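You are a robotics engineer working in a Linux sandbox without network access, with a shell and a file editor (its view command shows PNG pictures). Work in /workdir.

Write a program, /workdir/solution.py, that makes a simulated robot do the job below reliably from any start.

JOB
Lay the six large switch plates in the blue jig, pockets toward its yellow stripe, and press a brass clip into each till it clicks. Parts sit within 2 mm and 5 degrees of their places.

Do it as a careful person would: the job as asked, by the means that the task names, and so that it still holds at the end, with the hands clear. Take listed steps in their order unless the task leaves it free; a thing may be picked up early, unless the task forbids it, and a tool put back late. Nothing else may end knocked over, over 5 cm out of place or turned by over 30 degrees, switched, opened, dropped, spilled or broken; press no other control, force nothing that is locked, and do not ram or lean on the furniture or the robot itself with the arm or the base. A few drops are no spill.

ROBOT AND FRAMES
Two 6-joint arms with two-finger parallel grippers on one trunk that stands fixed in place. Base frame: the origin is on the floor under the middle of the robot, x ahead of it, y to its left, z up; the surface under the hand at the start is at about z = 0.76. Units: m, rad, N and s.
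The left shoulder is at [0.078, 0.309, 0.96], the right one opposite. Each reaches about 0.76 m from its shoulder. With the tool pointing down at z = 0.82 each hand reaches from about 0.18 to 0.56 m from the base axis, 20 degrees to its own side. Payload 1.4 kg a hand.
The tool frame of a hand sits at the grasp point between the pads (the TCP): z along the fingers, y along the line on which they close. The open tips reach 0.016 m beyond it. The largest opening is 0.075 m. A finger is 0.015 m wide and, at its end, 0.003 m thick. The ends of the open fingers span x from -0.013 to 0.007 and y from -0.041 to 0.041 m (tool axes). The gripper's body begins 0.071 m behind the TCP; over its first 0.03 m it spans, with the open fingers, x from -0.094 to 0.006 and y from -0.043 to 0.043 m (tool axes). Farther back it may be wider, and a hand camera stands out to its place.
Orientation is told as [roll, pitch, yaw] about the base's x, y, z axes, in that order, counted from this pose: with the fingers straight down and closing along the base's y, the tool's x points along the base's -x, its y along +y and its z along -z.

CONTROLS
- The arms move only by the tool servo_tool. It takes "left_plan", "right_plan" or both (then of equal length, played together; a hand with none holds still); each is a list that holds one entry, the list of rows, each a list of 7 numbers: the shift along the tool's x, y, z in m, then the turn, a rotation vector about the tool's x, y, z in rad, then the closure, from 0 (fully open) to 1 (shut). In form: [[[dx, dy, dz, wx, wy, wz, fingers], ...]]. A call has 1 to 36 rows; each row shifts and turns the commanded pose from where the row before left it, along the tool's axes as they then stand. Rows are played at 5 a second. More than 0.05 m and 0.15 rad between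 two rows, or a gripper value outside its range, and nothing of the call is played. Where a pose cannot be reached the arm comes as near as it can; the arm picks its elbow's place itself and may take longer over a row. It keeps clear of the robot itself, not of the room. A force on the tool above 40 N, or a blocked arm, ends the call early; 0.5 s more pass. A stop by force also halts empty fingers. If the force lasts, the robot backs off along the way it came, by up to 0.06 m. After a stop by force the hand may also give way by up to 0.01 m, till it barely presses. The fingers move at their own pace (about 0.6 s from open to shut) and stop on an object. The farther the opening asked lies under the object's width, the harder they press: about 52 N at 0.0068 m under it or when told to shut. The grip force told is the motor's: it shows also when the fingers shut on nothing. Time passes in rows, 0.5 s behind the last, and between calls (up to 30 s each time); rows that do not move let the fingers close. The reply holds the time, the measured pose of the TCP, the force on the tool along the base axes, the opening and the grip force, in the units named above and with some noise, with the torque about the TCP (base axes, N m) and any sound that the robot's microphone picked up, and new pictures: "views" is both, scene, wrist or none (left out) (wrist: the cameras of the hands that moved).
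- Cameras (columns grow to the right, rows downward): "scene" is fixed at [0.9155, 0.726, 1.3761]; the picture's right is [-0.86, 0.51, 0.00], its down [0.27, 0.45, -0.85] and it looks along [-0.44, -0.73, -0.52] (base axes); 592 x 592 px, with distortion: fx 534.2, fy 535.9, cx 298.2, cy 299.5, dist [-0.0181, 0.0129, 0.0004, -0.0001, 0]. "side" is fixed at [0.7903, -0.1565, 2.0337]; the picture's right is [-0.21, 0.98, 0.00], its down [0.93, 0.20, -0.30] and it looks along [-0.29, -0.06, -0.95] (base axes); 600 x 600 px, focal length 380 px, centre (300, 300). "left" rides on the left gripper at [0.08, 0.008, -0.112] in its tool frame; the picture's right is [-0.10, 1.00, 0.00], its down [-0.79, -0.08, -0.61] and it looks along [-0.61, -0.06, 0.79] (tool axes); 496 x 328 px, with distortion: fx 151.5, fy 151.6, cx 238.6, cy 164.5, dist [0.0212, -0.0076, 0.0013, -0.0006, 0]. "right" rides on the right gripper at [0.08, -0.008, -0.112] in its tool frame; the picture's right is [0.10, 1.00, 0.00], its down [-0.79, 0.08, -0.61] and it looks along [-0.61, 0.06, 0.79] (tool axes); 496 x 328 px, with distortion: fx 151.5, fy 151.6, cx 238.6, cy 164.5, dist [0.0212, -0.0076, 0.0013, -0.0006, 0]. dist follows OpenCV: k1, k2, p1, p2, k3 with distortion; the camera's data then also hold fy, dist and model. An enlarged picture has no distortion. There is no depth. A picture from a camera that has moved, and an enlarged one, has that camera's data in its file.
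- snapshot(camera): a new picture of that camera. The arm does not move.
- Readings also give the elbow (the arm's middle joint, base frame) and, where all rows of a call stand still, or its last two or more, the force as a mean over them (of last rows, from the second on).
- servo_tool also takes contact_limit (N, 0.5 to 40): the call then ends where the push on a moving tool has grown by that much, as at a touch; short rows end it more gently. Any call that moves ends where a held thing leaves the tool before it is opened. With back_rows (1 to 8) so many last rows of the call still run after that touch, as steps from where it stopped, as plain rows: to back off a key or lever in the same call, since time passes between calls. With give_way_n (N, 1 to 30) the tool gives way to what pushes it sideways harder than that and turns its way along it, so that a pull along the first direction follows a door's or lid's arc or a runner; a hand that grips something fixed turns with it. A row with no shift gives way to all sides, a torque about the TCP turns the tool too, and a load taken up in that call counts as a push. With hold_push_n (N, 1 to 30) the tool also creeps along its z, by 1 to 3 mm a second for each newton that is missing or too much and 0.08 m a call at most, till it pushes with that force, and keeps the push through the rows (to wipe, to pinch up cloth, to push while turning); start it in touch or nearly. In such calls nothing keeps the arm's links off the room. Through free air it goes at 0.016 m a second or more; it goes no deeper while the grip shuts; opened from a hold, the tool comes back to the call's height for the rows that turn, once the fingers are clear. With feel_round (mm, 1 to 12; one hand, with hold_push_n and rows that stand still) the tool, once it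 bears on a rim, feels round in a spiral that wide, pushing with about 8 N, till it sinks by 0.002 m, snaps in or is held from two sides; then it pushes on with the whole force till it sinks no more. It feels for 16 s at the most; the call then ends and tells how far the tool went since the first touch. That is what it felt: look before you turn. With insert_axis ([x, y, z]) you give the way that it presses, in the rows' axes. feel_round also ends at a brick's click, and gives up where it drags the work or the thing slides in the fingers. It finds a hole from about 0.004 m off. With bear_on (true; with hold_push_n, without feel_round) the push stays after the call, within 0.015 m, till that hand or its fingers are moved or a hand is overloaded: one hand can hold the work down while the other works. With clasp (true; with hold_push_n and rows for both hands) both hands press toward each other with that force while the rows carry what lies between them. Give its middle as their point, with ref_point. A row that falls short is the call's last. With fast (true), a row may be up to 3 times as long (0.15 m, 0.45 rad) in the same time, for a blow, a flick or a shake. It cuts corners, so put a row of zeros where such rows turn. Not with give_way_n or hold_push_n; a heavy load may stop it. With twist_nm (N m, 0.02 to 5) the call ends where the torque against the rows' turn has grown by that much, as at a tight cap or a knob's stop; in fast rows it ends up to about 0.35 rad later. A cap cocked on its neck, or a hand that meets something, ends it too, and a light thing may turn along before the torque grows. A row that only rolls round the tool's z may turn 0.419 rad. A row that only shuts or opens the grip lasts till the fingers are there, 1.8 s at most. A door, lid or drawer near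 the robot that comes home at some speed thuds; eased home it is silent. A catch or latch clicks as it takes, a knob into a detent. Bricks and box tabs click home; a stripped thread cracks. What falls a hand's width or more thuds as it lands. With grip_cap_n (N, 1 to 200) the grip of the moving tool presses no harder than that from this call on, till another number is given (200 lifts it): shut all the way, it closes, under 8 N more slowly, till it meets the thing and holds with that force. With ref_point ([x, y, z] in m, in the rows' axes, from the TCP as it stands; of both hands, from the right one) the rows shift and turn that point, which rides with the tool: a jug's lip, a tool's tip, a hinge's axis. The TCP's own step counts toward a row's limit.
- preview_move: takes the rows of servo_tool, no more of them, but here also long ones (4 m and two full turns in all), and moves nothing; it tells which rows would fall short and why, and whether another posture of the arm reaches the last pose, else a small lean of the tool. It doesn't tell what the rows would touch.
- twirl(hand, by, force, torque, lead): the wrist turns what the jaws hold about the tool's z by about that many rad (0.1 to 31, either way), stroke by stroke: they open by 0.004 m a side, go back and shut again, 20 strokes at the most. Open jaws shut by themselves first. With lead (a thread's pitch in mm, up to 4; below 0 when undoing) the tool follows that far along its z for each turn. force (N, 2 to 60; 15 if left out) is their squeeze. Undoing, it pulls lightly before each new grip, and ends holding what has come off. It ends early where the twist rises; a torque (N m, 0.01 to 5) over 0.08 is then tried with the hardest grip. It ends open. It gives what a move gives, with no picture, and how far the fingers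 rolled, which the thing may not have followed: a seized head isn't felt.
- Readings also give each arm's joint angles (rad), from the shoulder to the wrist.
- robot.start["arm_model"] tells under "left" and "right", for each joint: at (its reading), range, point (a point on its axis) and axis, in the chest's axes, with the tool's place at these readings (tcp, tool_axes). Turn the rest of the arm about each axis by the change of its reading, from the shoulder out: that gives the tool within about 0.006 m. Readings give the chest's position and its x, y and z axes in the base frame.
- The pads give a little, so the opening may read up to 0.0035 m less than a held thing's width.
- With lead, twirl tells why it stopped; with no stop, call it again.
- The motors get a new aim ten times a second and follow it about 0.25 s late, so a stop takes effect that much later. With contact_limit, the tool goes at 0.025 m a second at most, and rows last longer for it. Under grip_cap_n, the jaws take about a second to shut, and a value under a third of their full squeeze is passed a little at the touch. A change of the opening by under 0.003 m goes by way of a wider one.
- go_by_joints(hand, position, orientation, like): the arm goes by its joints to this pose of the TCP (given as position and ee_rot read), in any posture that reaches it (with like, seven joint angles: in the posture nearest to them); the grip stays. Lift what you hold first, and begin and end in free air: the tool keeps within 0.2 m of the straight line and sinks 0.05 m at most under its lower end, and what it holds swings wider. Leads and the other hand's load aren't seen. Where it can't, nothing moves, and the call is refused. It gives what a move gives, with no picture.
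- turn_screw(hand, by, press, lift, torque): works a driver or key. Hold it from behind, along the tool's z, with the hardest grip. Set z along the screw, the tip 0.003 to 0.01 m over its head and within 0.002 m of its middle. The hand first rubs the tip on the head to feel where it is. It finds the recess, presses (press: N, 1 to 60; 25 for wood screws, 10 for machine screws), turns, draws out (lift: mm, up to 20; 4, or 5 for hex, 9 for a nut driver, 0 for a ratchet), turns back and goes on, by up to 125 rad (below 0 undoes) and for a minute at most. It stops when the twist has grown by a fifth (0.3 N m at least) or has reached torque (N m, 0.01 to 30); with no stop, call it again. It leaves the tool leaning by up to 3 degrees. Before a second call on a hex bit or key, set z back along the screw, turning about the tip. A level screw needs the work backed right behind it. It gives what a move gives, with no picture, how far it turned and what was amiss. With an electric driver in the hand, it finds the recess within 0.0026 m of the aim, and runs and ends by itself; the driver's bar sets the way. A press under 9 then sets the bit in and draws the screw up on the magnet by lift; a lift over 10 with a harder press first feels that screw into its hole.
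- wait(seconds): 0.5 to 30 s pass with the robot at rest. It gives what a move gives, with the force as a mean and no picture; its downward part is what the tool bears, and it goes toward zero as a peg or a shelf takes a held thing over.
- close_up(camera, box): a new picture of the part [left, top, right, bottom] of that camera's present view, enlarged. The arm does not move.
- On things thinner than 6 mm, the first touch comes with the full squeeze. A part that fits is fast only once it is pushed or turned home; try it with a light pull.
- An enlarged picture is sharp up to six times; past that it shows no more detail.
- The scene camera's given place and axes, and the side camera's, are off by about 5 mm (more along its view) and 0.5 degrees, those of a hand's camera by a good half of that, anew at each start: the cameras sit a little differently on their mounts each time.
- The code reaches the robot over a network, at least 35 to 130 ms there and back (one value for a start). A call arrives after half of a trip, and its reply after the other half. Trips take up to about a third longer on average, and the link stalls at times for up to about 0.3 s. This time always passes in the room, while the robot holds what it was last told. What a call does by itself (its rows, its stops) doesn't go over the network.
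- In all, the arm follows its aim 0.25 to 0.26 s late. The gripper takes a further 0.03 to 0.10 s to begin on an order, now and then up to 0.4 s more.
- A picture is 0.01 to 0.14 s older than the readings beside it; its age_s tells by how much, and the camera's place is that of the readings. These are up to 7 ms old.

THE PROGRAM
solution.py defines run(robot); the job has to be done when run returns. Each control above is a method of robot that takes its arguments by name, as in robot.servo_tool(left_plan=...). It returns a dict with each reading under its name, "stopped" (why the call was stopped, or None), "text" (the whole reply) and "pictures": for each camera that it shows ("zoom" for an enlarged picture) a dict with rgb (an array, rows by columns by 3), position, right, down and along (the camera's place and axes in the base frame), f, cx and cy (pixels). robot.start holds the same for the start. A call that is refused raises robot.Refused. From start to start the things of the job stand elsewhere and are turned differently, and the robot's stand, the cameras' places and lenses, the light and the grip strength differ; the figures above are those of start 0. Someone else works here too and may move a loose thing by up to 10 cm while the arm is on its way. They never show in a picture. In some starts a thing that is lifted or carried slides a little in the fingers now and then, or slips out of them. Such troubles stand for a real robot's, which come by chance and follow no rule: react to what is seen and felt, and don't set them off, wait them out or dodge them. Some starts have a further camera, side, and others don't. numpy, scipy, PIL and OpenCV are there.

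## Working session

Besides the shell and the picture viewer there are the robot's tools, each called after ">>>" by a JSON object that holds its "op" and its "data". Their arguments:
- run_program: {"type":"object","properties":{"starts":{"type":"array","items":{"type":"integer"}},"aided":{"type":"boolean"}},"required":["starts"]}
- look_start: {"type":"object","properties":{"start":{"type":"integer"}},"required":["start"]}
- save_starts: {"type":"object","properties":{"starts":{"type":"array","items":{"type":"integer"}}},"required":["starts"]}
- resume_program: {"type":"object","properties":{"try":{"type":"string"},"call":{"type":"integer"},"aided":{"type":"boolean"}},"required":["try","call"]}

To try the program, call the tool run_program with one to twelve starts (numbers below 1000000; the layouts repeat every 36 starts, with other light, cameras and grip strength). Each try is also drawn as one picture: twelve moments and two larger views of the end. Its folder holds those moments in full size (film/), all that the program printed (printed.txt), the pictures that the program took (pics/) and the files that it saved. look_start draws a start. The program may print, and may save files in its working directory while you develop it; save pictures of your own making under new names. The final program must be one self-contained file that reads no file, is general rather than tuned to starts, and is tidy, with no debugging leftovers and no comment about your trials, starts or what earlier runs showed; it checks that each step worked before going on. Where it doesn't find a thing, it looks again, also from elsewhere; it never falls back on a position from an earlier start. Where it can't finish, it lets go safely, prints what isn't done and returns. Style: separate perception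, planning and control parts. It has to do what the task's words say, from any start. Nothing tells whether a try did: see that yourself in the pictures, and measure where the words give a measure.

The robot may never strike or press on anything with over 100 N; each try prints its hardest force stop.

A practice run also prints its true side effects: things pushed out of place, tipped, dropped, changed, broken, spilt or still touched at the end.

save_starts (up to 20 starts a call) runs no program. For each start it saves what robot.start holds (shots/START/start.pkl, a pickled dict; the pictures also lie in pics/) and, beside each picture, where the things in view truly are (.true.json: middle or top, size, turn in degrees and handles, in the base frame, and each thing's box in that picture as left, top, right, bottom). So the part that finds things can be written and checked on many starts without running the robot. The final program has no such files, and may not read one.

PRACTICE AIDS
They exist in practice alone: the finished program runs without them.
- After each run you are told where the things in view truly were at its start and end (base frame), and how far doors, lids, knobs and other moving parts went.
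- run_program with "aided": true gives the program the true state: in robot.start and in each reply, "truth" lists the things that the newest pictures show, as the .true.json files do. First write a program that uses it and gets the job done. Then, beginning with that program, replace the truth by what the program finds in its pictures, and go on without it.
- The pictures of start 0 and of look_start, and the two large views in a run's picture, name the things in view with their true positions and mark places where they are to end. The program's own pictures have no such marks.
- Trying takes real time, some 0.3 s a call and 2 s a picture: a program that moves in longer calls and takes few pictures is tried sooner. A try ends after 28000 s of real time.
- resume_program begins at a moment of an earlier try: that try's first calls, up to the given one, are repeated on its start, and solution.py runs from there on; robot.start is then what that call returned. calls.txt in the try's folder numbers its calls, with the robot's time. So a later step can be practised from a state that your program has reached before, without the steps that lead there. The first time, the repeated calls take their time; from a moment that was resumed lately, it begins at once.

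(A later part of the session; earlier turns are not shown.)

>>> {"op": "run_program", "data": {"starts": [14,25,0,1,2,7,8,30]}}

```text
start 14: the program ran to its end; ended at 1402 s after 636 calls; force stops 0; side effects: brass clip is still touched; picture: runs/017_start14/film.png
truly, at the start (base frame, m): large switch plate middle [0.506, -0.2, 0.765], turned 73.0 degrees; large switch plate middle [0.441, -0.377, 0.765], turned 11.0 degrees; large switch plate middle [0.556, -0.44, 0.765], turned -144.0 degrees; large switch plate middle [0.511, -0.514, 0.765], turned 127.0 degrees; large switch plate middle [0.504, -0.286, 0.765], turned 166.0 degrees; large switch plate middle [0.616, -0.53, 0.765], turned -117.0 degrees; brass contact clip middle [0.504, 0.107, 0.766], turned -36.0 degrees; brass contact clip middle [0.351, 0.275, 0.766], turned 140.0 degrees; brass contact clip middle [0.53, 0.149, 0.766], turned -72.0 degrees; brass contact clip middle [0.482, -0.124, 0.766], turned -34.0 degrees; brass contact clip middle [0.454, -0.047, 0.766], turned 99.0 degrees; brass contact clip middle [0.575, 0.277, 0.766], turned 144.0 degrees; contact clip middle [0.51, -0.058, 0.765], turned 129.0 degrees; contact clip middle [0.527, -0.06, 0.765], turned 106.0 degrees; contact clip middle [0.516, -0.046, 0.765], turned 108.0 degrees; contact clip middle [0.513, -0.03, 0.765], turned -134.0 degrees
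truly, at the end (base frame, m): large switch plate middle [0.395, 0.005, 0.773], turned 0.0 degrees; large switch plate middle [0.395, -0.205, 0.773], turned 0.0 degrees; large switch plate middle [0.395, -0.121, 0.773], turned 0.0 degrees; large switch plate middle [0.395, -0.163, 0.773], turned 0.0 degrees; large switch plate middle [0.395, -0.037, 0.773], turned 0.0 degrees; large switch plate middle [0.395, -0.079, 0.773], turned 0.0 degrees; brass contact clip middle [0.405, 0.005, 0.779], turned 0.0 degrees; brass contact clip middle [0.405, -0.163, 0.779], turned 0.0 degrees; brass contact clip middle [0.53, 0.149, 0.766], turned -72.0 degrees; brass contact clip middle [0.405, -0.205, 0.779], turned -179.0 degrees; brass contact clip middle [0.408, -0.12, 0.791], turned 180.0 degrees; brass contact clip middle [0.575, 0.277, 0.766], turned 144.0 degrees; contact clip middle [0.51, -0.058, 0.765], turned 129.0 degrees; contact clip middle [0.516, -0.046, 0.765], turned 108.0 degrees; contact clip middle [0.527, -0.06, 0.765], turned 106.0 degrees; contact clip middle [0.513, -0.03, 0.765], turned -134.0 degrees
Setback: the plate does not go into its seat.
Setback: a plate is no longer where it was.
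Setback: a plate is no longer where it was.
Setback: the clip does not go into its seat.
Setback: the clip does not go into its seat.
Setback: the clip does not go into its seat.
lf.make(move)
    ~~~~~~~~~^^^^^^
  File "solution.py", line 1490, in make
    self.insert(arm, move)
    ~~~~~~~~~~~^^^^^^^^^^^
  File "solution.py", line 1437, in insert
    arm.travel(*[trim @ pose for pose in way[1:]], step=2.5 * MM)
    ~~~~~~~~~~^^^^^^^^^^^^^^^^^^^^^^^^^^^^^^^^^^^^^^^^^^^^^^^^^^^
  File "solution.py", line 1111, in travel
    self.follow([self.model.motors(pose) for pose in way], rest)
    ~~~~~~~~~~~^^^^^^^^^^^^^^^^^^^^^^^^^^^^^^^^^^^^^^^^^^^^^^^^^
  File "solution.py", line 1098, in follow
    return self.play_rows(aims, rest, **options)
           ~~~~~~~~~~~~~~^^^^^^^^^^^^^^^^^^^^^^^
  File "solution.py", line 1084, in play_rows
    reply = self.robot.servo_tool(**options)
  File "solution.py", line 1571, in g
    if STATE['t'] > LIMIT: raise KeyError('debug time limit')
                           ^^^^^^^^^^^^^^^^^^^^^^^^^^^^^^^^^^
KeyError: 'debug time limit'

t 1402 calls 636 cpu 158

start 25: the program ran to its end; ended at 1142 s after 549 calls; force stops 0; side effects: none; picture: runs/017_start25/film.png
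truly, at the start (base frame, m): large switch plate middle [0.455, -0.238, 0.765], turned -139.0 degrees; large switch plate middle [0.43, -0.322, 0.765], turned 26.0 degrees; large switch plate middle [0.466, -0.519, 0.765], turned 147.0 degrees; large switch plate middle [0.55, -0.233, 0.765], turned 18.0 degrees; large switch plate middle [0.512, -0.39, 0.765], turned 17.0 degrees; large switch plate middle [0.626, -0.467, 0.765], turned 6.0 degrees; brass contact clip middle [0.503, -0.107, 0.766], turned 67.0 degrees; brass contact clip middle [0.389, 0.202, 0.766], turned -75.0 degrees; brass contact clip middle [0.456, 0.075, 0.766], turned -169.0 degrees; brass contact clip middle [0.585, -0.161, 0.766], turned 147.0 degrees; brass contact clip middle [0.539, -0.145, 0.766], turned 152.0 degrees; brass contact clip middle [0.521, 0.258, 0.766], turned -83.0 degrees; contact clip middle [0.51, -0.008, 0.765], turned 129.0 degrees; contact clip middle [0.513, 0.02, 0.765], turned -134.0 degrees; contact clip middle [0.516, 0.004, 0.765], turned 108.0 degrees; contact clip middle [0.522, 0.036, 0.765], turned -161.0 degrees
truly, at the end (base frame, m): large switch plate middle [0.395, -0.071, 0.773], turned 0.0 degrees; large switch plate middle [0.395, -0.113, 0.773], turned 0.0 degrees; large switch plate middle [0.395, -0.155, 0.773], turned 0.0 degrees; large switch plate middle [0.395, -0.029, 0.773], turned 0.0 degrees; large switch plate middle [0.286, 0.035, 0.765], turned -49.0 degrees; large switch plate middle [0.627, -0.467, 0.765], turned 6.0 degrees; brass contact clip middle [0.503, -0.107, 0.766], turned 67.0 degrees; brass contact clip middle [0.405, -0.071, 0.779], turned -180.0 degrees; brass contact clip middle [0.292, 0.028, 0.771], turned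 131.0 degrees; brass contact clip middle [0.585, -0.161, 0.766], turned 147.0 degrees; brass contact clip middle [0.539, -0.145, 0.766], turned 152.0 degrees; brass contact clip middle [0.404, -0.029, 0.779], turned -180.0 degrees; contact clip middle [0.51, -0.008, 0.765], turned 129.0 degrees; contact clip middle [0.513, 0.02, 0.765], turned -134.0 degrees; contact clip middle [0.516, 0.004, 0.765], turned 108.0 degrees; contact clip middle [0.522, 0.036, 0.765], turned -161.0 degrees
truly, parts that move: press lever turns from 0 (shut) to 95 (open) degrees: -0 at the start, -0 to -0 on the way, -0 at the end
Setback: the plate is not under the hand.
Setback: a plate is no longer where it was.
Setback: the plate is not under the hand.
Setback: a plate is no longer where it was.
Setback: the plate is not under the hand.
Setback: a plate is no longer where it was.
Setback: the plate is not under the hand.
Setback: a plate is no longer where it was.
Setback: the fingers did not close on the plate.
Setback: a plate is no longer where it was.
Setback: the plate is not under the hand.
Setback: a plate is no longer where it was.
Setback: the plate is not under the hand.
Setback: a plate is no longer where it was.
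Setback: the plate is not under the hand.
Setback: a plate is no longer where it was.
Setback: the plate is not under the hand.
Setback: the clip does not go into its seat.
Setback: the clip does not go into its seat.
Setback: the left arm stopped: out of reach.
    ~~~~~~~~~~~~~~^^^^^^
  File "solution.py", line 1534, in place_all
    self.recover()
    ~~~~~~~~~~~~^^
  File "solution.py", line 1509, in recover
    self.release(arm, arm.opening)
    ~~~~~~~~~~~~^^^^^^^^^^^^^^^^^^
  File "solution.py", line 1383, in release
    arm.travel(backed_off(arm.pose, HOVER), step=5 * MM, rest=0)
    ~~~~~~~~~~^^^^^^^^^^^^^^^^^^^^^^^^^^^^^^^^^^^^^^^^^^^^^^^^^^
  File "solution.py", line 1111, in travel
    self.follow([self.model.motors(pose) for pose in way], rest)
    ~~~~~~~~~~~^^^^^^^^^^^^^^^^^^^^^^^^^^^^^^^^^^^^^^^^^^^^^^^^^
  File "solution.py", line 1098, in follow
    return self.play_rows(aims, rest, **options)
           ~~~~~~~~~~~~~~^^^^^^^^^^^^^^^^^^^^^^^
  File "solution.py", line 1088, in play_rows
    raise Setback(f"the {self.name} arm stopped: {reply['stopped'] or 'out of reach'}")
<run_path>.Setback: the left arm stopped: out of reach

t 1142 calls 549 cpu 177

start 0: the program ran to its end; ended at 1402 s after 578 calls; force stops 0; side effects: none; picture: runs/017_start0/film.png
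truly, at the start (base frame, m): large switch plate middle [0.63, -0.176, 0.765], turned -3.0 degrees; large switch plate middle [0.437, -0.311, 0.765], turned 5.0 degrees; large switch plate middle [0.511, -0.189, 0.765], turned -87.0 degrees; large switch plate middle [0.585, -0.394, 0.765], turned 96.0 degrees; large switch plate middle [0.559, -0.107, 0.765], turned 76.0 degrees; large switch plate middle [0.443, -0.455, 0.765], turned -105.0 degrees; brass contact clip middle [0.491, 0.225, 0.766], turned 48.0 degrees; brass contact clip middle [0.495, 0.111, 0.766], turned 72.0 degrees; brass contact clip middle [0.543, 0.326, 0.766], turned -159.0 degrees; brass contact clip middle [0.442, 0.099, 0.766], turned -62.0 degrees; brass contact clip middle [0.637, 0.171, 0.766], turned 134.0 degrees; brass contact clip middle [0.606, 0.032, 0.766], turned 159.0 degrees; contact clip middle [0.51, -0.008, 0.765], turned 129.0 degrees; contact clip middle [0.527, -0.01, 0.765], turned 106.0 degrees; contact clip middle [0.516, 0.004, 0.765], turned 108.0 degrees; contact clip middle [0.536, -0.002, 0.765], turned 109.0 degrees
truly, at the end (base frame, m): large switch plate middle [0.393, 0.013, 0.775], turned 0.0 degrees; large switch plate middle [0.395, -0.071, 0.773], turned 1.0 degrees; large switch plate middle [0.395, -0.029, 0.773], turned 0.0 degrees; large switch plate middle [0.395, -0.113, 0.773], turned 0.0 degrees; large switch plate middle [0.454, -0.023, 0.773], turned 30.0 degrees; large switch plate middle [0.395, -0.155, 0.773], turned 0.0 degrees; brass contact clip middle [0.403, 0.013, 0.78], turned 0.0 degrees; brass contact clip middle [0.305, 0.008, 0.766], turned -54.0 degrees; brass contact clip middle [0.307, 0.008, 0.779], turned 129.0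 degrees; brass contact clip middle [0.442, 0.099, 0.766], turned -62.0 degrees; brass contact clip middle [0.637, 0.171, 0.766], turned 134.0 degrees; brass contact clip middle [0.606, 0.032, 0.766], turned 159.0 degrees; contact clip middle [0.522, 0.036, 0.765], turned -161.0 degrees; contact clip middle [0.513, 0.02, 0.765], turned -134.0 degrees; steel clip dish middle [0.53, 0.025, 0.765], turned 94.0 degrees; contact clip middle [0.542, 0.042, 0.765], turned 171.0 degrees
truly, parts that move: press lever turns from 0 (shut) to 95 (open) degrees: -0 at the start, -0 to -0 on the way, -0 at the end
Setback: the right arm stopped: stopped in row 13 (right hand): the held thing left the tool; the commanded pose is now the measured one.
Setback: the fingers did not close on the plate.
Setback: a plate is no longer where it was.
Setback: the right arm stopped: stopped in row 12 (right hand): the held thing left the tool; the commanded pose is now the measured one.
Setback: the right arm stopped: stopped in row 11 (right hand): the held thing left the tool; the commanded pose is now the measured one.
Setback: the plate is not under the hand.
Setback: a plate is no longer where it was.
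Setback: the plate is not under the hand.
Setback: a plate is no longer where it was.
Setback: the clip does not go into its seat.
Setback: a clip is no longer where it was.
Setback: a clip is no longer where it was.
Setback: a clip is no longer where it was.
Setback: the clip does not go into its seat.
Setback: a clip is no longer where it was.
, sideways, tolerance), grasp.gap, 5)[0] > 2:
       ~~~~~~~~~~~~^^^^^^^^^^^^^^^^^^^^^^^^^^^^^^^^^^^^^^^^^^^^^^^^^^^^^
  File "solution.py", line 1140, in approach
    self.travel(*[near] * (attempt > 0), far, near, aim, step=5 * MM)
    ~~~~~~~~~~~^^^^^^^^^^^^^^^^^^^^^^^^^^^^^^^^^^^^^^^^^^^^^^^^^^^^^^
  File "solution.py", line 1111, in travel
    self.follow([self.model.motors(pose) for pose in way], rest)
    ~~~~~~~~~~~^^^^^^^^^^^^^^^^^^^^^^^^^^^^^^^^^^^^^^^^^^^^^^^^^
  File "solution.py", line 1098, in follow
    return self.play_rows(aims, rest, **options)
           ~~~~~~~~~~~~~~^^^^^^^^^^^^^^^^^^^^^^^
  File "solution.py", line 1084, in play_rows
    reply = self.robot.servo_tool(**options)
  File "solution.py", line 1571, in g
    if STATE['t'] > LIMIT: raise KeyError('debug time limit')
                           ^^^^^^^^^^^^^^^^^^^^^^^^^^^^^^^^^^
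KeyError: 'debug time limit'

t 1402 calls 578 cpu 288

start 1: the program ran to its end; ended at 1019 s after 487 calls; force stops 0; side effects: none; picture: runs/017_start1/film.png
truly, at the start (base frame, m): large switch plate middle [0.564, 0.0, 0.765], turned -105.0 degrees; large switch plate middle [0.436, -0.094, 0.765], turned 1.0 degrees; large switch plate middle [0.639, -0.324, 0.765], turned 147.0 degrees; large switch plate middle [0.534, -0.085, 0.765], turned 149.0 degrees; large switch plate middle [0.507, -0.19, 0.765], turned -89.0 degrees; large switch plate middle [0.584, -0.235, 0.765], turned -118.0 degrees; brass contact clip middle [0.377, 0.316, 0.766], turned -6.0 degrees; brass contact clip middle [0.401, 0.466, 0.766], turned 52.0 degrees; brass contact clip middle [0.634, 0.326, 0.766], turned 124.0 degrees; brass contact clip middle [0.569, 0.275, 0.766], turned -71.0 degrees; brass contact clip middle [0.505, 0.391, 0.766], turned -124.0 degrees; brass contact clip middle [0.505, 0.438, 0.766], turned 31.0 degrees; microfibre cloth middle [0.308, -0.688, 0.763]; press lever middle [0.566, -0.621, 1.047], turned to -0.0 degrees (shut 0.0, open 95.0); press ram middle [0.63, -0.664, 0.96], slid to -0.0 (shut 0.0, open 0.062)
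truly, at the end (base frame, m): large switch plate middle [0.395, 0.205, 0.773], turned 0.0 degrees; large switch plate middle [0.395, -0.005, 0.773], turned 0.0 degrees; large switch plate middle [0.566, -0.302, 0.765], turned 143.0 degrees; large switch plate middle [0.395, 0.121, 0.773], turned 0.0 degrees; large switch plate middle [0.395, 0.037, 0.773], turned 0.0 degrees; large switch plate middle [0.395, 0.079, 0.773], turned 0.0 degrees; brass contact clip middle [0.301, 0.141, 0.766], turned -34.0 degrees; brass contact clip middle [0.405, 0.205, 0.779], turned 0.0 degrees; brass contact clip middle [0.634, 0.326, 0.766], turned 124.0 degrees; brass contact clip middle [0.475, 0.083, 0.766], turned -154.0 degrees; brass contact clip middle [0.404, 0.121, 0.779], turned 180.0 degrees; brass contact clip middle [0.505, 0.438, 0.766], turned 31.0 degrees; contact clip middle [0.51, 0.142, 0.765], turned 129.0 degrees; contact clip middle [0.527, 0.14, 0.765], turned 106.0 degrees; contact clip middle [0.515, 0.154, 0.765], turned 108.0 degrees; contact clip middle [0.536, 0.149, 0.765], turned 109.0 degrees
truly, parts that move: press lever turns from 0 (shut) to 95 (open) degrees: -0 at the start, -0 to -0 on the way, -0 at the end; press ram slides from 0 (shut) to 62 (open) mm: -0 at the start, -0 to -0 on the way, -0 at the end; probe arm turns from -48 (shut) to 0 (open) degrees: -48 at the start, -48 to -48 on the way, -48 at the end; tester switch slides from 0 (shut) to 14 (open) mm: 0 at the start, 0 to 0 on the way, 0 at the end
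Setback: a plate is no longer where it was.
Setback: the plate is not under the hand.
Setback: a plate is no longer where it was.
Setback: a plate is no longer where it was.
Setback: the clip does not go into its seat.
Setback: the left arm stopped: out of reach.
    ~~~~~~~~~~~~~~^^^^^^
  File "solution.py", line 1534, in place_all
    self.recover()
    ~~~~~~~~~~~~^^
  File "solution.py", line 1509, in recover
    self.release(arm, arm.opening)
    ~~~~~~~~~~~~^^^^^^^^^^^^^^^^^^
  File "solution.py", line 1383, in release
    arm.travel(backed_off(arm.pose, HOVER), step=5 * MM, rest=0)
    ~~~~~~~~~~^^^^^^^^^^^^^^^^^^^^^^^^^^^^^^^^^^^^^^^^^^^^^^^^^^
  File "solution.py", line 1111, in travel
    self.follow([self.model.motors(pose) for pose in way], rest)
    ~~~~~~~~~~~^^^^^^^^^^^^^^^^^^^^^^^^^^^^^^^^^^^^^^^^^^^^^^^^^
  File "solution.py", line 1098, in follow
    return self.play_rows(aims, rest, **options)
           ~~~~~~~~~~~~~~^^^^^^^^^^^^^^^^^^^^^^^
  File "solution.py", line 1088, in play_rows
    raise Setback(f"the {self.name} arm stopped: {reply['stopped'] or 'out of reach'}")
<run_path>.Setback: the left arm stopped: out of reach

t 1019 calls 487 cpu 144

start 2: the program ran to its end; ended at 1403 s after 673 calls; force stops 0; side effects: brass clip is still touched; picture: runs/017_start2/film.png
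truly, at the start (base frame, m): large switch plate middle [0.554, -0.145, 0.765], turned -128.0 degrees; large switch plate middle [0.481, -0.341, 0.765], turned 20.0 degrees; large switch plate middle [0.576, -0.392, 0.765], turned -147.0 degrees; large switch plate middle [0.634, -0.205, 0.765], turned -123.0 degrees; large switch plate middle [0.524, -0.479, 0.765], turned -125.0 degrees; large switch plate middle [0.531, -0.236, 0.765], turned 52.0 degrees; brass contact clip middle [0.51, -0.08, 0.766], turned -23.0 degrees; brass contact clip middle [0.553, 0.333, 0.766], turned -25.0 degrees; brass contact clip middle [0.54, 0.17, 0.766], turned 167.0 degrees; brass contact clip middle [0.504, -0.026, 0.766], turned 87.0 degrees; brass contact clip middle [0.664, 0.167, 0.766], turned -122.0 degrees; brass contact clip middle [0.714, 0.104, 0.766], turned -10.0 degrees; contact clip middle [0.56, -0.058, 0.765], turned 129.0 degrees; contact clip middle [0.566, -0.046, 0.765], turned 108.0 degrees; contact clip middle [0.577, -0.06, 0.765], turned 106.0 degrees; contact clip middle [0.563, -0.03, 0.765], turned -134.0 degrees
truly, at the end (base frame, m): large switch plate middle [0.445, 0.005, 0.773], turned 0.0 degrees; large switch plate middle [0.445, -0.205, 0.773], turned 0.0 degrees; large switch plate middle [0.445, -0.079, 0.773], turned 0.0 degrees; large switch plate middle [0.445, -0.121, 0.773], turned 0.0 degrees; large switch plate middle [0.445, -0.163, 0.773], turned 0.0 degrees; large switch plate middle [0.445, -0.037, 0.773], turned 0.0 degrees; brass contact clip middle [0.454, -0.205, 0.779], turned -179.0 degrees; brass contact clip middle [0.456, -0.166, 0.793], turned -180.0 degrees; brass contact clip middle [0.54, 0.17, 0.766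], turned 167.0 degrees; brass contact clip middle [0.504, -0.026, 0.766], turned 87.0 degrees; brass contact clip middle [0.664, 0.167, 0.766], turned -122.0 degrees; brass contact clip middle [0.714, 0.104, 0.766], turned -10.0 degrees; contact clip middle [0.56, -0.058, 0.765], turned 129.0 degrees; contact clip middle [0.577, -0.06, 0.765], turned 106.0 degrees; contact clip middle [0.566, -0.046, 0.765], turned 108.0 degrees; contact clip middle [0.563, -0.03, 0.765], turned -134.0 degrees
Setback: a plate is no longer where it was.
Setback: a plate is no longer where it was.
Setback: the plate does not go into its seat.
Setback: the plate does not go into its seat.
Setback: the plate does not go into its seat.
Setback: the plate does not go into its seat.
Setback: a plate is no longer where it was.
Setback: the clip does not go into its seat.
Setback: the clip does not go into its seat.
rm.approach(way[0], (1.3 * MM, 1.3 * MM, 1.5 * MM))
              ~~~~~~~~~~~~^^^^^^^^^^^^^^^^^^^^^^^^^^^^^^^^^^^^^^^^
  File "solution.py", line 1140, in approach
    self.travel(*[near] * (attempt > 0), far, near, aim, step=5 * MM)
    ~~~~~~~~~~~^^^^^^^^^^^^^^^^^^^^^^^^^^^^^^^^^^^^^^^^^^^^^^^^^^^^^^
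  File "solution.py", line 1111, in travel
    self.follow([self.model.motors(pose) for pose in way], rest)
    ~~~~~~~~~~~^^^^^^^^^^^^^^^^^^^^^^^^^^^^^^^^^^^^^^^^^^^^^^^^^
  File "solution.py", line 1098, in follow
    return self.play_rows(aims, rest, **options)
           ~~~~~~~~~~~~~~^^^^^^^^^^^^^^^^^^^^^^^
  File "solution.py", line 1084, in play_rows
    reply = self.robot.servo_tool(**options)
  File "solution.py", line 1571, in g
    if STATE['t'] > LIMIT: raise KeyError('debug time limit')
                           ^^^^^^^^^^^^^^^^^^^^^^^^^^^^^^^^^^
KeyError: 'debug time limit'

t 1403 calls 673 cpu 161

start 7: the program ran to its end; ended at 1400 s after 665 calls; force stops 0; side effects: brass clip is still touched; picture: runs/017_start7/film.png
truly, at the start (base frame, m): large switch plate middle [0.617, -0.157, 0.765], turned -72.0 degrees; large switch plate middle [0.491, -0.298, 0.765], turned 17.0 degrees; large switch plate middle [0.61, -0.52, 0.765], turned -119.0 degrees; large switch plate middle [0.54, -0.141, 0.765], turned -161.0 degrees; large switch plate middle [0.62, -0.388, 0.765], turned -125.0 degrees; large switch plate middle [0.492, -0.41, 0.765], turned 161.0 degrees; brass contact clip middle [0.573, 0.308, 0.766], turned 95.0 degrees; brass contact clip middle [0.368, 0.17, 0.766], turned 115.0 degrees; brass contact clip middle [0.491, 0.16, 0.766], turned 146.0 degrees; brass contact clip middle [0.541, 0.111, 0.766], turned 125.0 degrees; brass contact clip middle [0.62, 0.23, 0.766], turned 84.0 degrees; brass contact clip middle [0.559, 0.243, 0.766], turned 146.0 degrees
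truly, at the end (base frame, m): large switch plate middle [0.445, -0.029, 0.773], turned 0.0 degrees; large switch plate middle [0.445, -0.113, 0.773], turned 0.0 degrees; large switch plate middle [0.447, 0.013, 0.775], turned 0.0 degrees; large switch plate middle [0.445, -0.07, 0.773], turned 0.0 degrees; large switch plate middle [0.445, 0.055, 0.773], turned 0.0 degrees; large switch plate middle [0.445, -0.155, 0.773], turned 0.0 degrees; brass contact clip middle [0.454, -0.029, 0.779], turned 1.0 degrees; brass contact clip middle [0.368, 0.17, 0.766], turned 115.0 degrees; brass contact clip middle [0.454, 0.055, 0.779], turned -180.0 degrees; brass contact clip middle [0.45, -0.068, 0.794], turned 179.0 degrees; brass contact clip middle [0.62, 0.23, 0.766], turned 84.0 degrees; brass contact clip middle [0.559, 0.243, 0.766], turned 146.0 degrees; contact clip middle [0.56, -0.008, 0.765], turned 129.0 degrees; contact clip middle [0.566, 0.004, 0.765], turned 108.0 degrees; contact clip middle [0.577, -0.01, 0.765], turned 106.0 degrees; contact clip middle [0.563, 0.02, 0.765], turned -134.0 degrees
truly, parts that move: press lever turns from 0 (shut) to 95 (open) degrees: -0 at the start, -0 to -0 on the way, -0 at the end
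Setback: the plate does not go into its seat.
Setback: the plate does not go into its seat.
Setback: the fingers did not close on the plate.
Setback: the plate does not go into its seat.
Setback: the plate does not sit in its seat.
Setback: the clip does not go into its seat.
rm.approach(way[0], (1.3 * MM, 1.3 * MM, 1.5 * MM))
              ~~~~~~~~~~~~^^^^^^^^^^^^^^^^^^^^^^^^^^^^^^^^^^^^^^^^
  File "solution.py", line 1140, in approach
    self.travel(*[near] * (attempt > 0), far, near, aim, step=5 * MM)
    ~~~~~~~~~~~^^^^^^^^^^^^^^^^^^^^^^^^^^^^^^^^^^^^^^^^^^^^^^^^^^^^^^
  File "solution.py", line 1111, in travel
    self.follow([self.model.motors(pose) for pose in way], rest)
    ~~~~~~~~~~~^^^^^^^^^^^^^^^^^^^^^^^^^^^^^^^^^^^^^^^^^^^^^^^^^
  File "solution.py", line 1098, in follow
    return self.play_rows(aims, rest, **options)
           ~~~~~~~~~~~~~~^^^^^^^^^^^^^^^^^^^^^^^
  File "solution.py", line 1084, in play_rows
    reply = self.robot.servo_tool(**options)
  File "solution.py", line 1571, in g
    if STATE['t'] > LIMIT: raise KeyError('debug time limit')
                           ^^^^^^^^^^^^^^^^^^^^^^^^^^^^^^^^^^
KeyError: 'debug time limit'

t 1400 calls 665 cpu 244

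start 8: the program ran to its end; ended at 1405 s after 687 calls; force stops 0; side effects: brass clip is still touched; picture: runs/017_start8/film.png
truly, at the start (base frame, m): large switch plate middle [0.556, -0.312, 0.765], turned -59.0 degrees; large switch plate middle [0.432, -0.168, 0.765], turned -15.0 degrees; large switch plate middle [0.539, -0.427, 0.765], turned -110.0 degrees; large switch plate middle [0.483, -0.027, 0.765], turned -10.0 degrees; large switch plate middle [0.565, -0.196, 0.765], turned 135.0 degrees; large switch plate middle [0.558, -0.095, 0.765], turned -90.0 degrees; brass contact clip middle [0.569, -0.016, 0.766], turned 81.0 degrees; brass contact clip middle [0.369, 0.221, 0.766], turned -139.0 degrees; brass contact clip middle [0.545, 0.18, 0.766], turned 177.0 degrees; brass contact clip middle [0.615, 0.045, 0.766], turned 118.0 degrees; brass contact clip middle [0.466, 0.226, 0.766], turned 56.0 degrees; brass contact clip middle [0.606, 0.15, 0.766], turned 86.0 degrees; contact clip middle [0.51, 0.042, 0.765], turned 129.0 degrees; contact clip middle [0.527, 0.04, 0.765], turned 106.0 degrees; contact clip middle [0.516, 0.054, 0.765], turned 108.0 degrees; contact clip middle [0.513, 0.07, 0.765], turned -134.0 degrees
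truly, at the end (base frame, m): large switch plate middle [0.395, 0.105, 0.773], turned 0.0 degrees; large switch plate middle [0.395, -0.063, 0.773], turned 0.0 degrees; large switch plate middle [0.395, -0.105, 0.773], turned 0.0 degrees; large switch plate middle [0.395, 0.021, 0.773], turned 0.0 degrees; large switch plate middle [0.395, -0.021, 0.773], turned 0.0 degrees; large switch plate middle [0.395, 0.063, 0.773], turned 0.0 degrees; brass contact clip middle [0.569, -0.016, 0.766], turned 81.0 degrees; brass contact clip middle [0.404, 0.105, 0.779], turned 179.0 degrees; brass contact clip middle [0.401, -0.106, 0.803], turned -180.0 degrees; brass contact clip middle [0.615, 0.045, 0.766], turned 118.0 degrees; brass contact clip middle [0.405, 0.063, 0.779], turned 0.0 degrees; brass contact clip middle [0.606, 0.15, 0.766], turned 86.0 degrees; contact clip middle [0.51, 0.042, 0.765], turned 129.0 degrees; contact clip middle [0.527, 0.04, 0.765], turned 106.0 degrees; contact clip middle [0.516, 0.054, 0.765], turned 108.0 degrees; contact clip middle [0.536, 0.048, 0.765], turned 109.0 degrees
truly, parts that move: press lever turns from 0 (shut) to 95 (open) degrees: -0 at the start, -0 to -0 on the way, -0 at the end; press ram slides from 0 (shut) to 62 (open) mm: -0 at the start, -0 to -0 on the way, -0 at the end; probe arm turns from -48 (shut) to 0 (open) degrees: -48 at the start, -48 to -48 on the way, -48 at the end; pliers handle turns from 0 (shut) to 17 (open) degrees: 0 at the start, 0 to 0 on the way, 0 at the end
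Setback: a plate is no longer where it was.
Setback: a plate is no longer where it was.
Setback: a plate is no longer where it was.
Setback: a plate is no longer where it was.
Setback: a plate is no longer where it was.
Setback: the plate does not go into its seat.
Setback: the plate does not go into its seat.
Setback: the clip does not go into its seat.
Setback: the clip does not go into its seat.
Setback: the clip does not go into its seat.
Setback: the clip does not go into its seat.
olution.py", line 1547, in run
    job.work()
    ~~~~~~~~^^
  File "solution.py", line 1540, in work
    self.place_all(kind)
    ~~~~~~~~~~~~~~^^^^^^
  File "solution.py", line 1529, in place_all
    self.make(move)
    ~~~~~~~~~^^^^^^
  File "solution.py", line 1490, in make
    self.insert(arm, move)
    ~~~~~~~~~~~^^^^^^^^^^^
  File "solution.py", line 1431, in insert
    seat = self.measure(arm, move)
  File "solution.py", line 1391, in measure
    picture = arm.look(np.r_[carry(frame, PLATE.corners), carry(arm.pose @ move.held, kind.corners)], 0.018)
  File "solution.py", line 1069, in look
    shot = self.robot.close_up(camera=self.name, box=[*map(float, corner), *map(float, corner + size)])
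  File "solution.py", line 1571, in g
    if STATE['t'] > LIMIT: raise KeyError('debug time limit')
                           ^^^^^^^^^^^^^^^^^^^^^^^^^^^^^^^^^^
KeyError: 'debug time limit'

t 1405 calls 687 cpu 178

start 30: the program ran to its end; ended at 1355 s after 613 calls; force stops 0; side effects: none; picture: runs/017_start30/film.png
truly, at the start (base frame, m): large switch plate middle [0.54, -0.363, 0.765], turned 28.0 degrees; large switch plate middle [0.441, -0.26, 0.765], turned 10.0 degrees; large switch plate middle [0.489, -0.487, 0.765], turned -80.0 degrees; large switch plate middle [0.561, -0.144, 0.765], turned -134.0 degrees; large switch plate middle [0.686, -0.393, 0.765], turned 35.0 degrees; large switch plate middle [0.462, -0.122, 0.765], turned 70.0 degrees; brass contact clip middle [0.278, 0.179, 0.766], turned 58.0 degrees; brass contact clip middle [0.261, 0.047, 0.766], turned -152.0 degrees; brass contact clip middle [0.622, 0.318, 0.766], turned -11.0 degrees; brass contact clip middle [0.525, 0.127, 0.766], turned -75.0 degrees; brass contact clip middle [0.564, 0.212, 0.766], turned -177.0 degrees; brass contact clip middle [0.522, 0.231, 0.766], turned 127.0 degrees; steel clip dish middle [0.53, 0.025, 0.765], turned 94.0 degrees; assembled switch plate middle [0.639, -0.233, 0.762], turned 85.0 degrees; assembled switch plate middle [0.63, -0.27, 0.762], turned 85.0 degrees; moulded switch plate middle [0.653, -0.106, 0.762], turned -63.0 degrees
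truly, at the end (base frame, m): large switch plate middle [0.395, 0.013, 0.773], turned 0.0 degrees; large switch plate middle [0.395, -0.071, 0.773], turned 0.0 degrees; large switch plate middle [0.395, -0.112, 0.773], turned 0.0 degrees; large switch plate middle [0.365, 0.152, 0.765], turned -34.0 degrees; large switch plate middle [0.686, -0.393, 0.765], turned 35.0 degrees; large switch plate middle [0.395, -0.155, 0.773], turned 0.0 degrees; brass contact clip middle [0.278, 0.179, 0.766], turned 58.0 degrees; brass contact clip middle [0.404, -0.155, 0.779], turned -180.0 degrees; brass contact clip middle [0.622, 0.318, 0.766], turned -11.0 degrees; brass contact clip middle [0.404, -0.071, 0.779], turned 180.0 degrees; brass contact clip middle [0.404, -0.112, 0.779], turned -180.0 degrees; brass contact clip middle [0.405, 0.013, 0.779], turned -180.0 degrees; press lever middle [0.566, -0.771, 1.047], turned to -0.0 degrees (shut 0.0, open 95.0); microfibre cloth middle [0.308, -0.838, 0.763]
truly, parts that move: press lever turns from 0 (shut) to 95 (open) degrees: -0 at the start, -0 to -0 on the way, -0 at the end
Setback: the plate does not go into its seat.
Setback: the plate is not under the hand.
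Setback: a plate is no longer where it was.
Setback: a plate is no longer where it was.
Setback: a plate is no longer where it was.
Setback: a plate is no longer where it was.
Setback: a plate is no longer where it was.
Setback: the clip does not go into its seat.
Setback: the clip does not go into its seat.
Setback: the clip does not go into its seat.
Setback: a clip is no longer where it was.
{'plate': [0, 1, 2, 4], 'clip': [0, 1, 2, 4]}
t 1354 calls 613 cpu 217
```

```bash
cd /workdir && ls && wc -l src/*.py && cat src/a_head.py
```

```text
build.py
dev
kin0.py
mont.py
pics
runs
shots
solution.py
src
src_v1
start0
  199 src/a_head.py
  491 src/b_see.py
  309 src/c_plan.py
  146 src/d_ctl.py
  403 src/e_job.py
   22 src/x1.py
   71 src/x2.py
   18 src/x3.py
   21 src/x4.py
   36 src/z_debug.py
 1716 total
"""Lay six switch plates in the blue jig and click a brass clip into each.

The file has five parts: geometry and the arm model, perception, planning,
control of one arm, and the job itself.  Poses are 4 x 4 matrices in the base
frame.  A part's frame has its origin in the middle of its foot and x along its
length (on a plate: toward the pocket).  The jig's frame has its origin in the
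middle of its top face and x toward the stripe.
"""
import itertools
import re
from dataclasses import dataclass, field

import cv2
import numpy as np
from scipy import fft
from scipy.optimize import least_squares, linear_sum_assignment
from scipy.spatial.transform import Rotation

MM = 1e-3
DEG = np.pi / 180
TABLE_Z = 0.76


class Setback(Exception):
    """A step did not work; the job looks again and carries on."""


# ======================================================================
# Geometry and the arm model
# ======================================================================

def rot_x(angle):
    c, s = np.cos(angle), np.sin(angle)
    return np.array([[1, 0, 0], [0, c, -s], [0, s, c]])


def rot_y(angle):
    c, s = np.cos(angle), np.sin(angle)
    return np.array([[c, 0, s], [0, 1, 0], [-s, 0, c]])


def rot_z(angle):
    c, s = np.cos(angle), np.sin(angle)
    return np.array([[c, -s, 0], [s, c, 0], [0, 0, 1]])


def make_pose(position=(0, 0, 0), rotation=np.eye(3)):
    pose = np.eye(4)
    pose[:3, :3], pose[:3, 3] = rotation, position
    return pose


def inverse(pose):
    return make_pose(-pose[:3, :3].T @ pose[:3, 3], pose[:3, :3].T)


def carry(pose, points):
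    """Points given in the frame `pose`, expressed in its parent frame."""
    return np.asarray(points, float) @ pose[:3, :3].T + pose[:3, 3]


def nudged(pose, step):
    """The pose after a shift and a turn (six numbers) along its own axes."""
    step = np.asarray(step, float)
    return pose @ make_pose(step[:3], Rotation.from_rotvec(step[3:]).as_matrix())


def step_between(a, b):
    """The six numbers that nudge pose a into pose b."""
    change = inverse(a) @ b
    return np.r_[change[:3, 3], Rotation.from_matrix(change[:3, :3]).as_rotvec()]


def raised(pose, height):
    return make_pose((0, 0, height)) @ pose


def yaw_of(pose):
    return np.arctan2(pose[1, 0], pose[0, 0])


def lean_of(pose):
    return np.arccos(np.clip(pose[2, 2], -1, 1))


def wrapped(angle, period=2 * np.pi):
    return (angle + period / 2) % period - period / 2


def levelled(pose, like, period):
    """The pose set upright and turned by whole periods to face most nearly as `like` does."""
    return make_pose(pose[:3, 3], rot_z(yaw_of(like) + wrapped(yaw_of(pose) - yaw_of(like), period)))


def distance(a, b):
    """Horizontal distance between two poses."""
    return np.hypot(*(a[:2, 3] - b[:2, 3]))


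def box_corners(half_x, half_y, bottom, top):
    return np.array(list(itertools.product((-half_x, half_x), (-half_y, half_y), (bottom, top))))


POINTING_DOWN = np.diag([-1.0, 1.0, -1.0])
TIP_Z = 16 * MM
TIP_FRONT, TIP_BACK = 7 * MM, -4.5 * MM
FULL_OPENING = 75 * MM

# Sections of a finger along the tool's z: (z, thickness, x of its back edge).
FINGER_SECTIONS = np.array([(16, 3, -4.5), (8, 4, -13), (-12, 7, -30), (-48, 24, -65), (-72, 26, -90)]) * MM


def hand_rotation(yaw, tilt=0.0, roll=0.0):
    """Tool axes for a hand that faces `yaw` and whose fingers lean forward by `tilt`."""
    return rot_z(yaw) @ rot_y(-tilt) @ rot_x(roll) @ POINTING_DOWN


class ArmModel:
    """Kinematics of one arm.

    The joints are base, shoulder, elbow, wrist pitch, wrist roll and spin; at
    zero the upper arm is upright and the tool points down.  `nominal` is the
    pose that the motors report, `actual` the one that calibration expects.
    """

    RADIAL, UPPER, FORE, WRIST = 0.02, 0.264, np.array([0.245, 0, 0.06]), 0.074
    TOOL = np.array([-0.044, 0, -0.1663])
    LOWER_LIMITS = np.array([-2.0, -1.0, -1.04, -2.6, -1.4, -1.98])
    UPPER_LIMITS = np.array([2.0, 1.95, 1.2, -0.07, 1.4, 1.98])

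    # Errors: joint offsets, camera mount, sag per unit of load, backlash, and the base's place.
    TYPICAL = np.r_[np.zeros(12), 0, 0.012, 0.005, 0.17, 0.16, 0,
                    -0.003, -0.001, -0.0003, -0.0007, -0.002, -0.0013, np.zeros(3)]
    SPREAD = np.r_[0.008, 0.02, 0.02, 0.05, 0.04, 0.04, [3 * MM] * 3, [0.005] * 3,
                   1e-4, 0.004, 0.006, 0.03, 0.05, 1e-4, [0.001] * 6, 10 * MM, 10 * MM, 5 * MM]

    def __init__(self, side, mount):
        self.side = side
        self.base = np.array([0.06, 0.3 * side, 0.96])
        self.stated_mount = mount
        self.errors = self.TYPICAL.copy()

    @property
    def mount(self):
        """The camera's pose in the tool frame."""
        return nudged(self.stated_mount, self.errors[6:12])

    def nominal(self, q):
        turn = rot_z(q[0])
        place = self.base + turn @ (self.RADIAL, 0, 0)
        for angle, link in zip(q[1:4], ((0, 0, self.UPPER), self.FORE, (0, 0, -self.WRIST))):
            turn = turn @ rot_y(angle)
            place = place + turn @ link
        turn = turn @ rot_x(q[4]) @ rot_z(q[5])
        return make_pose(place + turn @ self.TOOL, turn @ POINTING_DOWN)

    def solve(self, pose):
        """Joints with this nominal pose; beyond reach, those of the stretched arm."""
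        turn = pose[:3, :3] @ POINTING_DOWN
        wrist = pose[:3, 3] - turn @ self.TOOL - self.base
        base = np.arctan2(wrist[1], wrist[0])
        hand = rot_z(-base) @ turn
        pitch = np.arctan2(hand[0, 2], hand[2, 2])
        out = np.hypot(wrist[0], wrist[1]) - self.RADIAL + self.WRIST * np.sin(pitch)
        up = wrist[2] + self.WRIST * np.cos(pitch)
        a, b = self.UPPER, np.linalg.norm(self.FORE)
        bend = np.arccos(np.clip((out ** 2 + up ** 2 - a ** 2 - b ** 2) / (2 * a * b), -1, 1))
        shoulder = np.arctan2(out, up) - np.arctan2(b * np.sin(bend), a + b * np.cos(bend))
        elbow = bend - np.arctan2(self.FORE[0], self.FORE[2])
        return np.array([base, shoulder, elbow, pitch - shoulder - elbow,
                         -np.arcsin(hand[1, 2]), np.arctan2(hand[1, 0], hand[1, 1])])

    def loads(self, q):
        """Rough gravity torque on each joint, in kg m."""
        pitch = rot_y(q[1] + q[2] + q[3])
        hand = pitch @ rot_x(q[4]) @ rot_z(q[5]) @ (-0.005, 0, -0.05)
        wrist = hand[0] - self.WRIST * pitch[0, 2]
        fore = 2 * (rot_y(q[1] + q[2]) @ self.FORE)[0] + wrist
        return np.array([0, 3 * self.UPPER * np.sin(q[1]) + fore, fore, wrist, -hand[1] * pitch[2, 2], 0])

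    def deviation(self, q, play):
        return self.errors[:6] + self.errors[12:18] * self.loads(q) + self.errors[18:24] * play

    def actual(self, q, play=0.0):
        """`play` tells for each joint which way it moved last, from -1 to 1."""
        return make_pose(self.errors[24:]) @ self.nominal(q + self.deviation(q, play))

    def motors(self, pose, play=0.0):
        """Motor angles that put the tool at this actual pose."""
        true = self.solve(make_pose(-self.errors[24:]) @ pose)
        return true - self.deviation(true - self.deviation(true, play), play)

    def slack(self, pose):
        """How far (rad) the tightest joint is inside its limits; below 0 if out of reach."""
        q = self.motors(pose)
        return np.minimum(q - self.LOWER_LIMITS, self.UPPER_LIMITS - q).min()

    def bearing(self, point):
        return np.arctan2(point[1] - self.base[1], point[0] - self.base[0])
```

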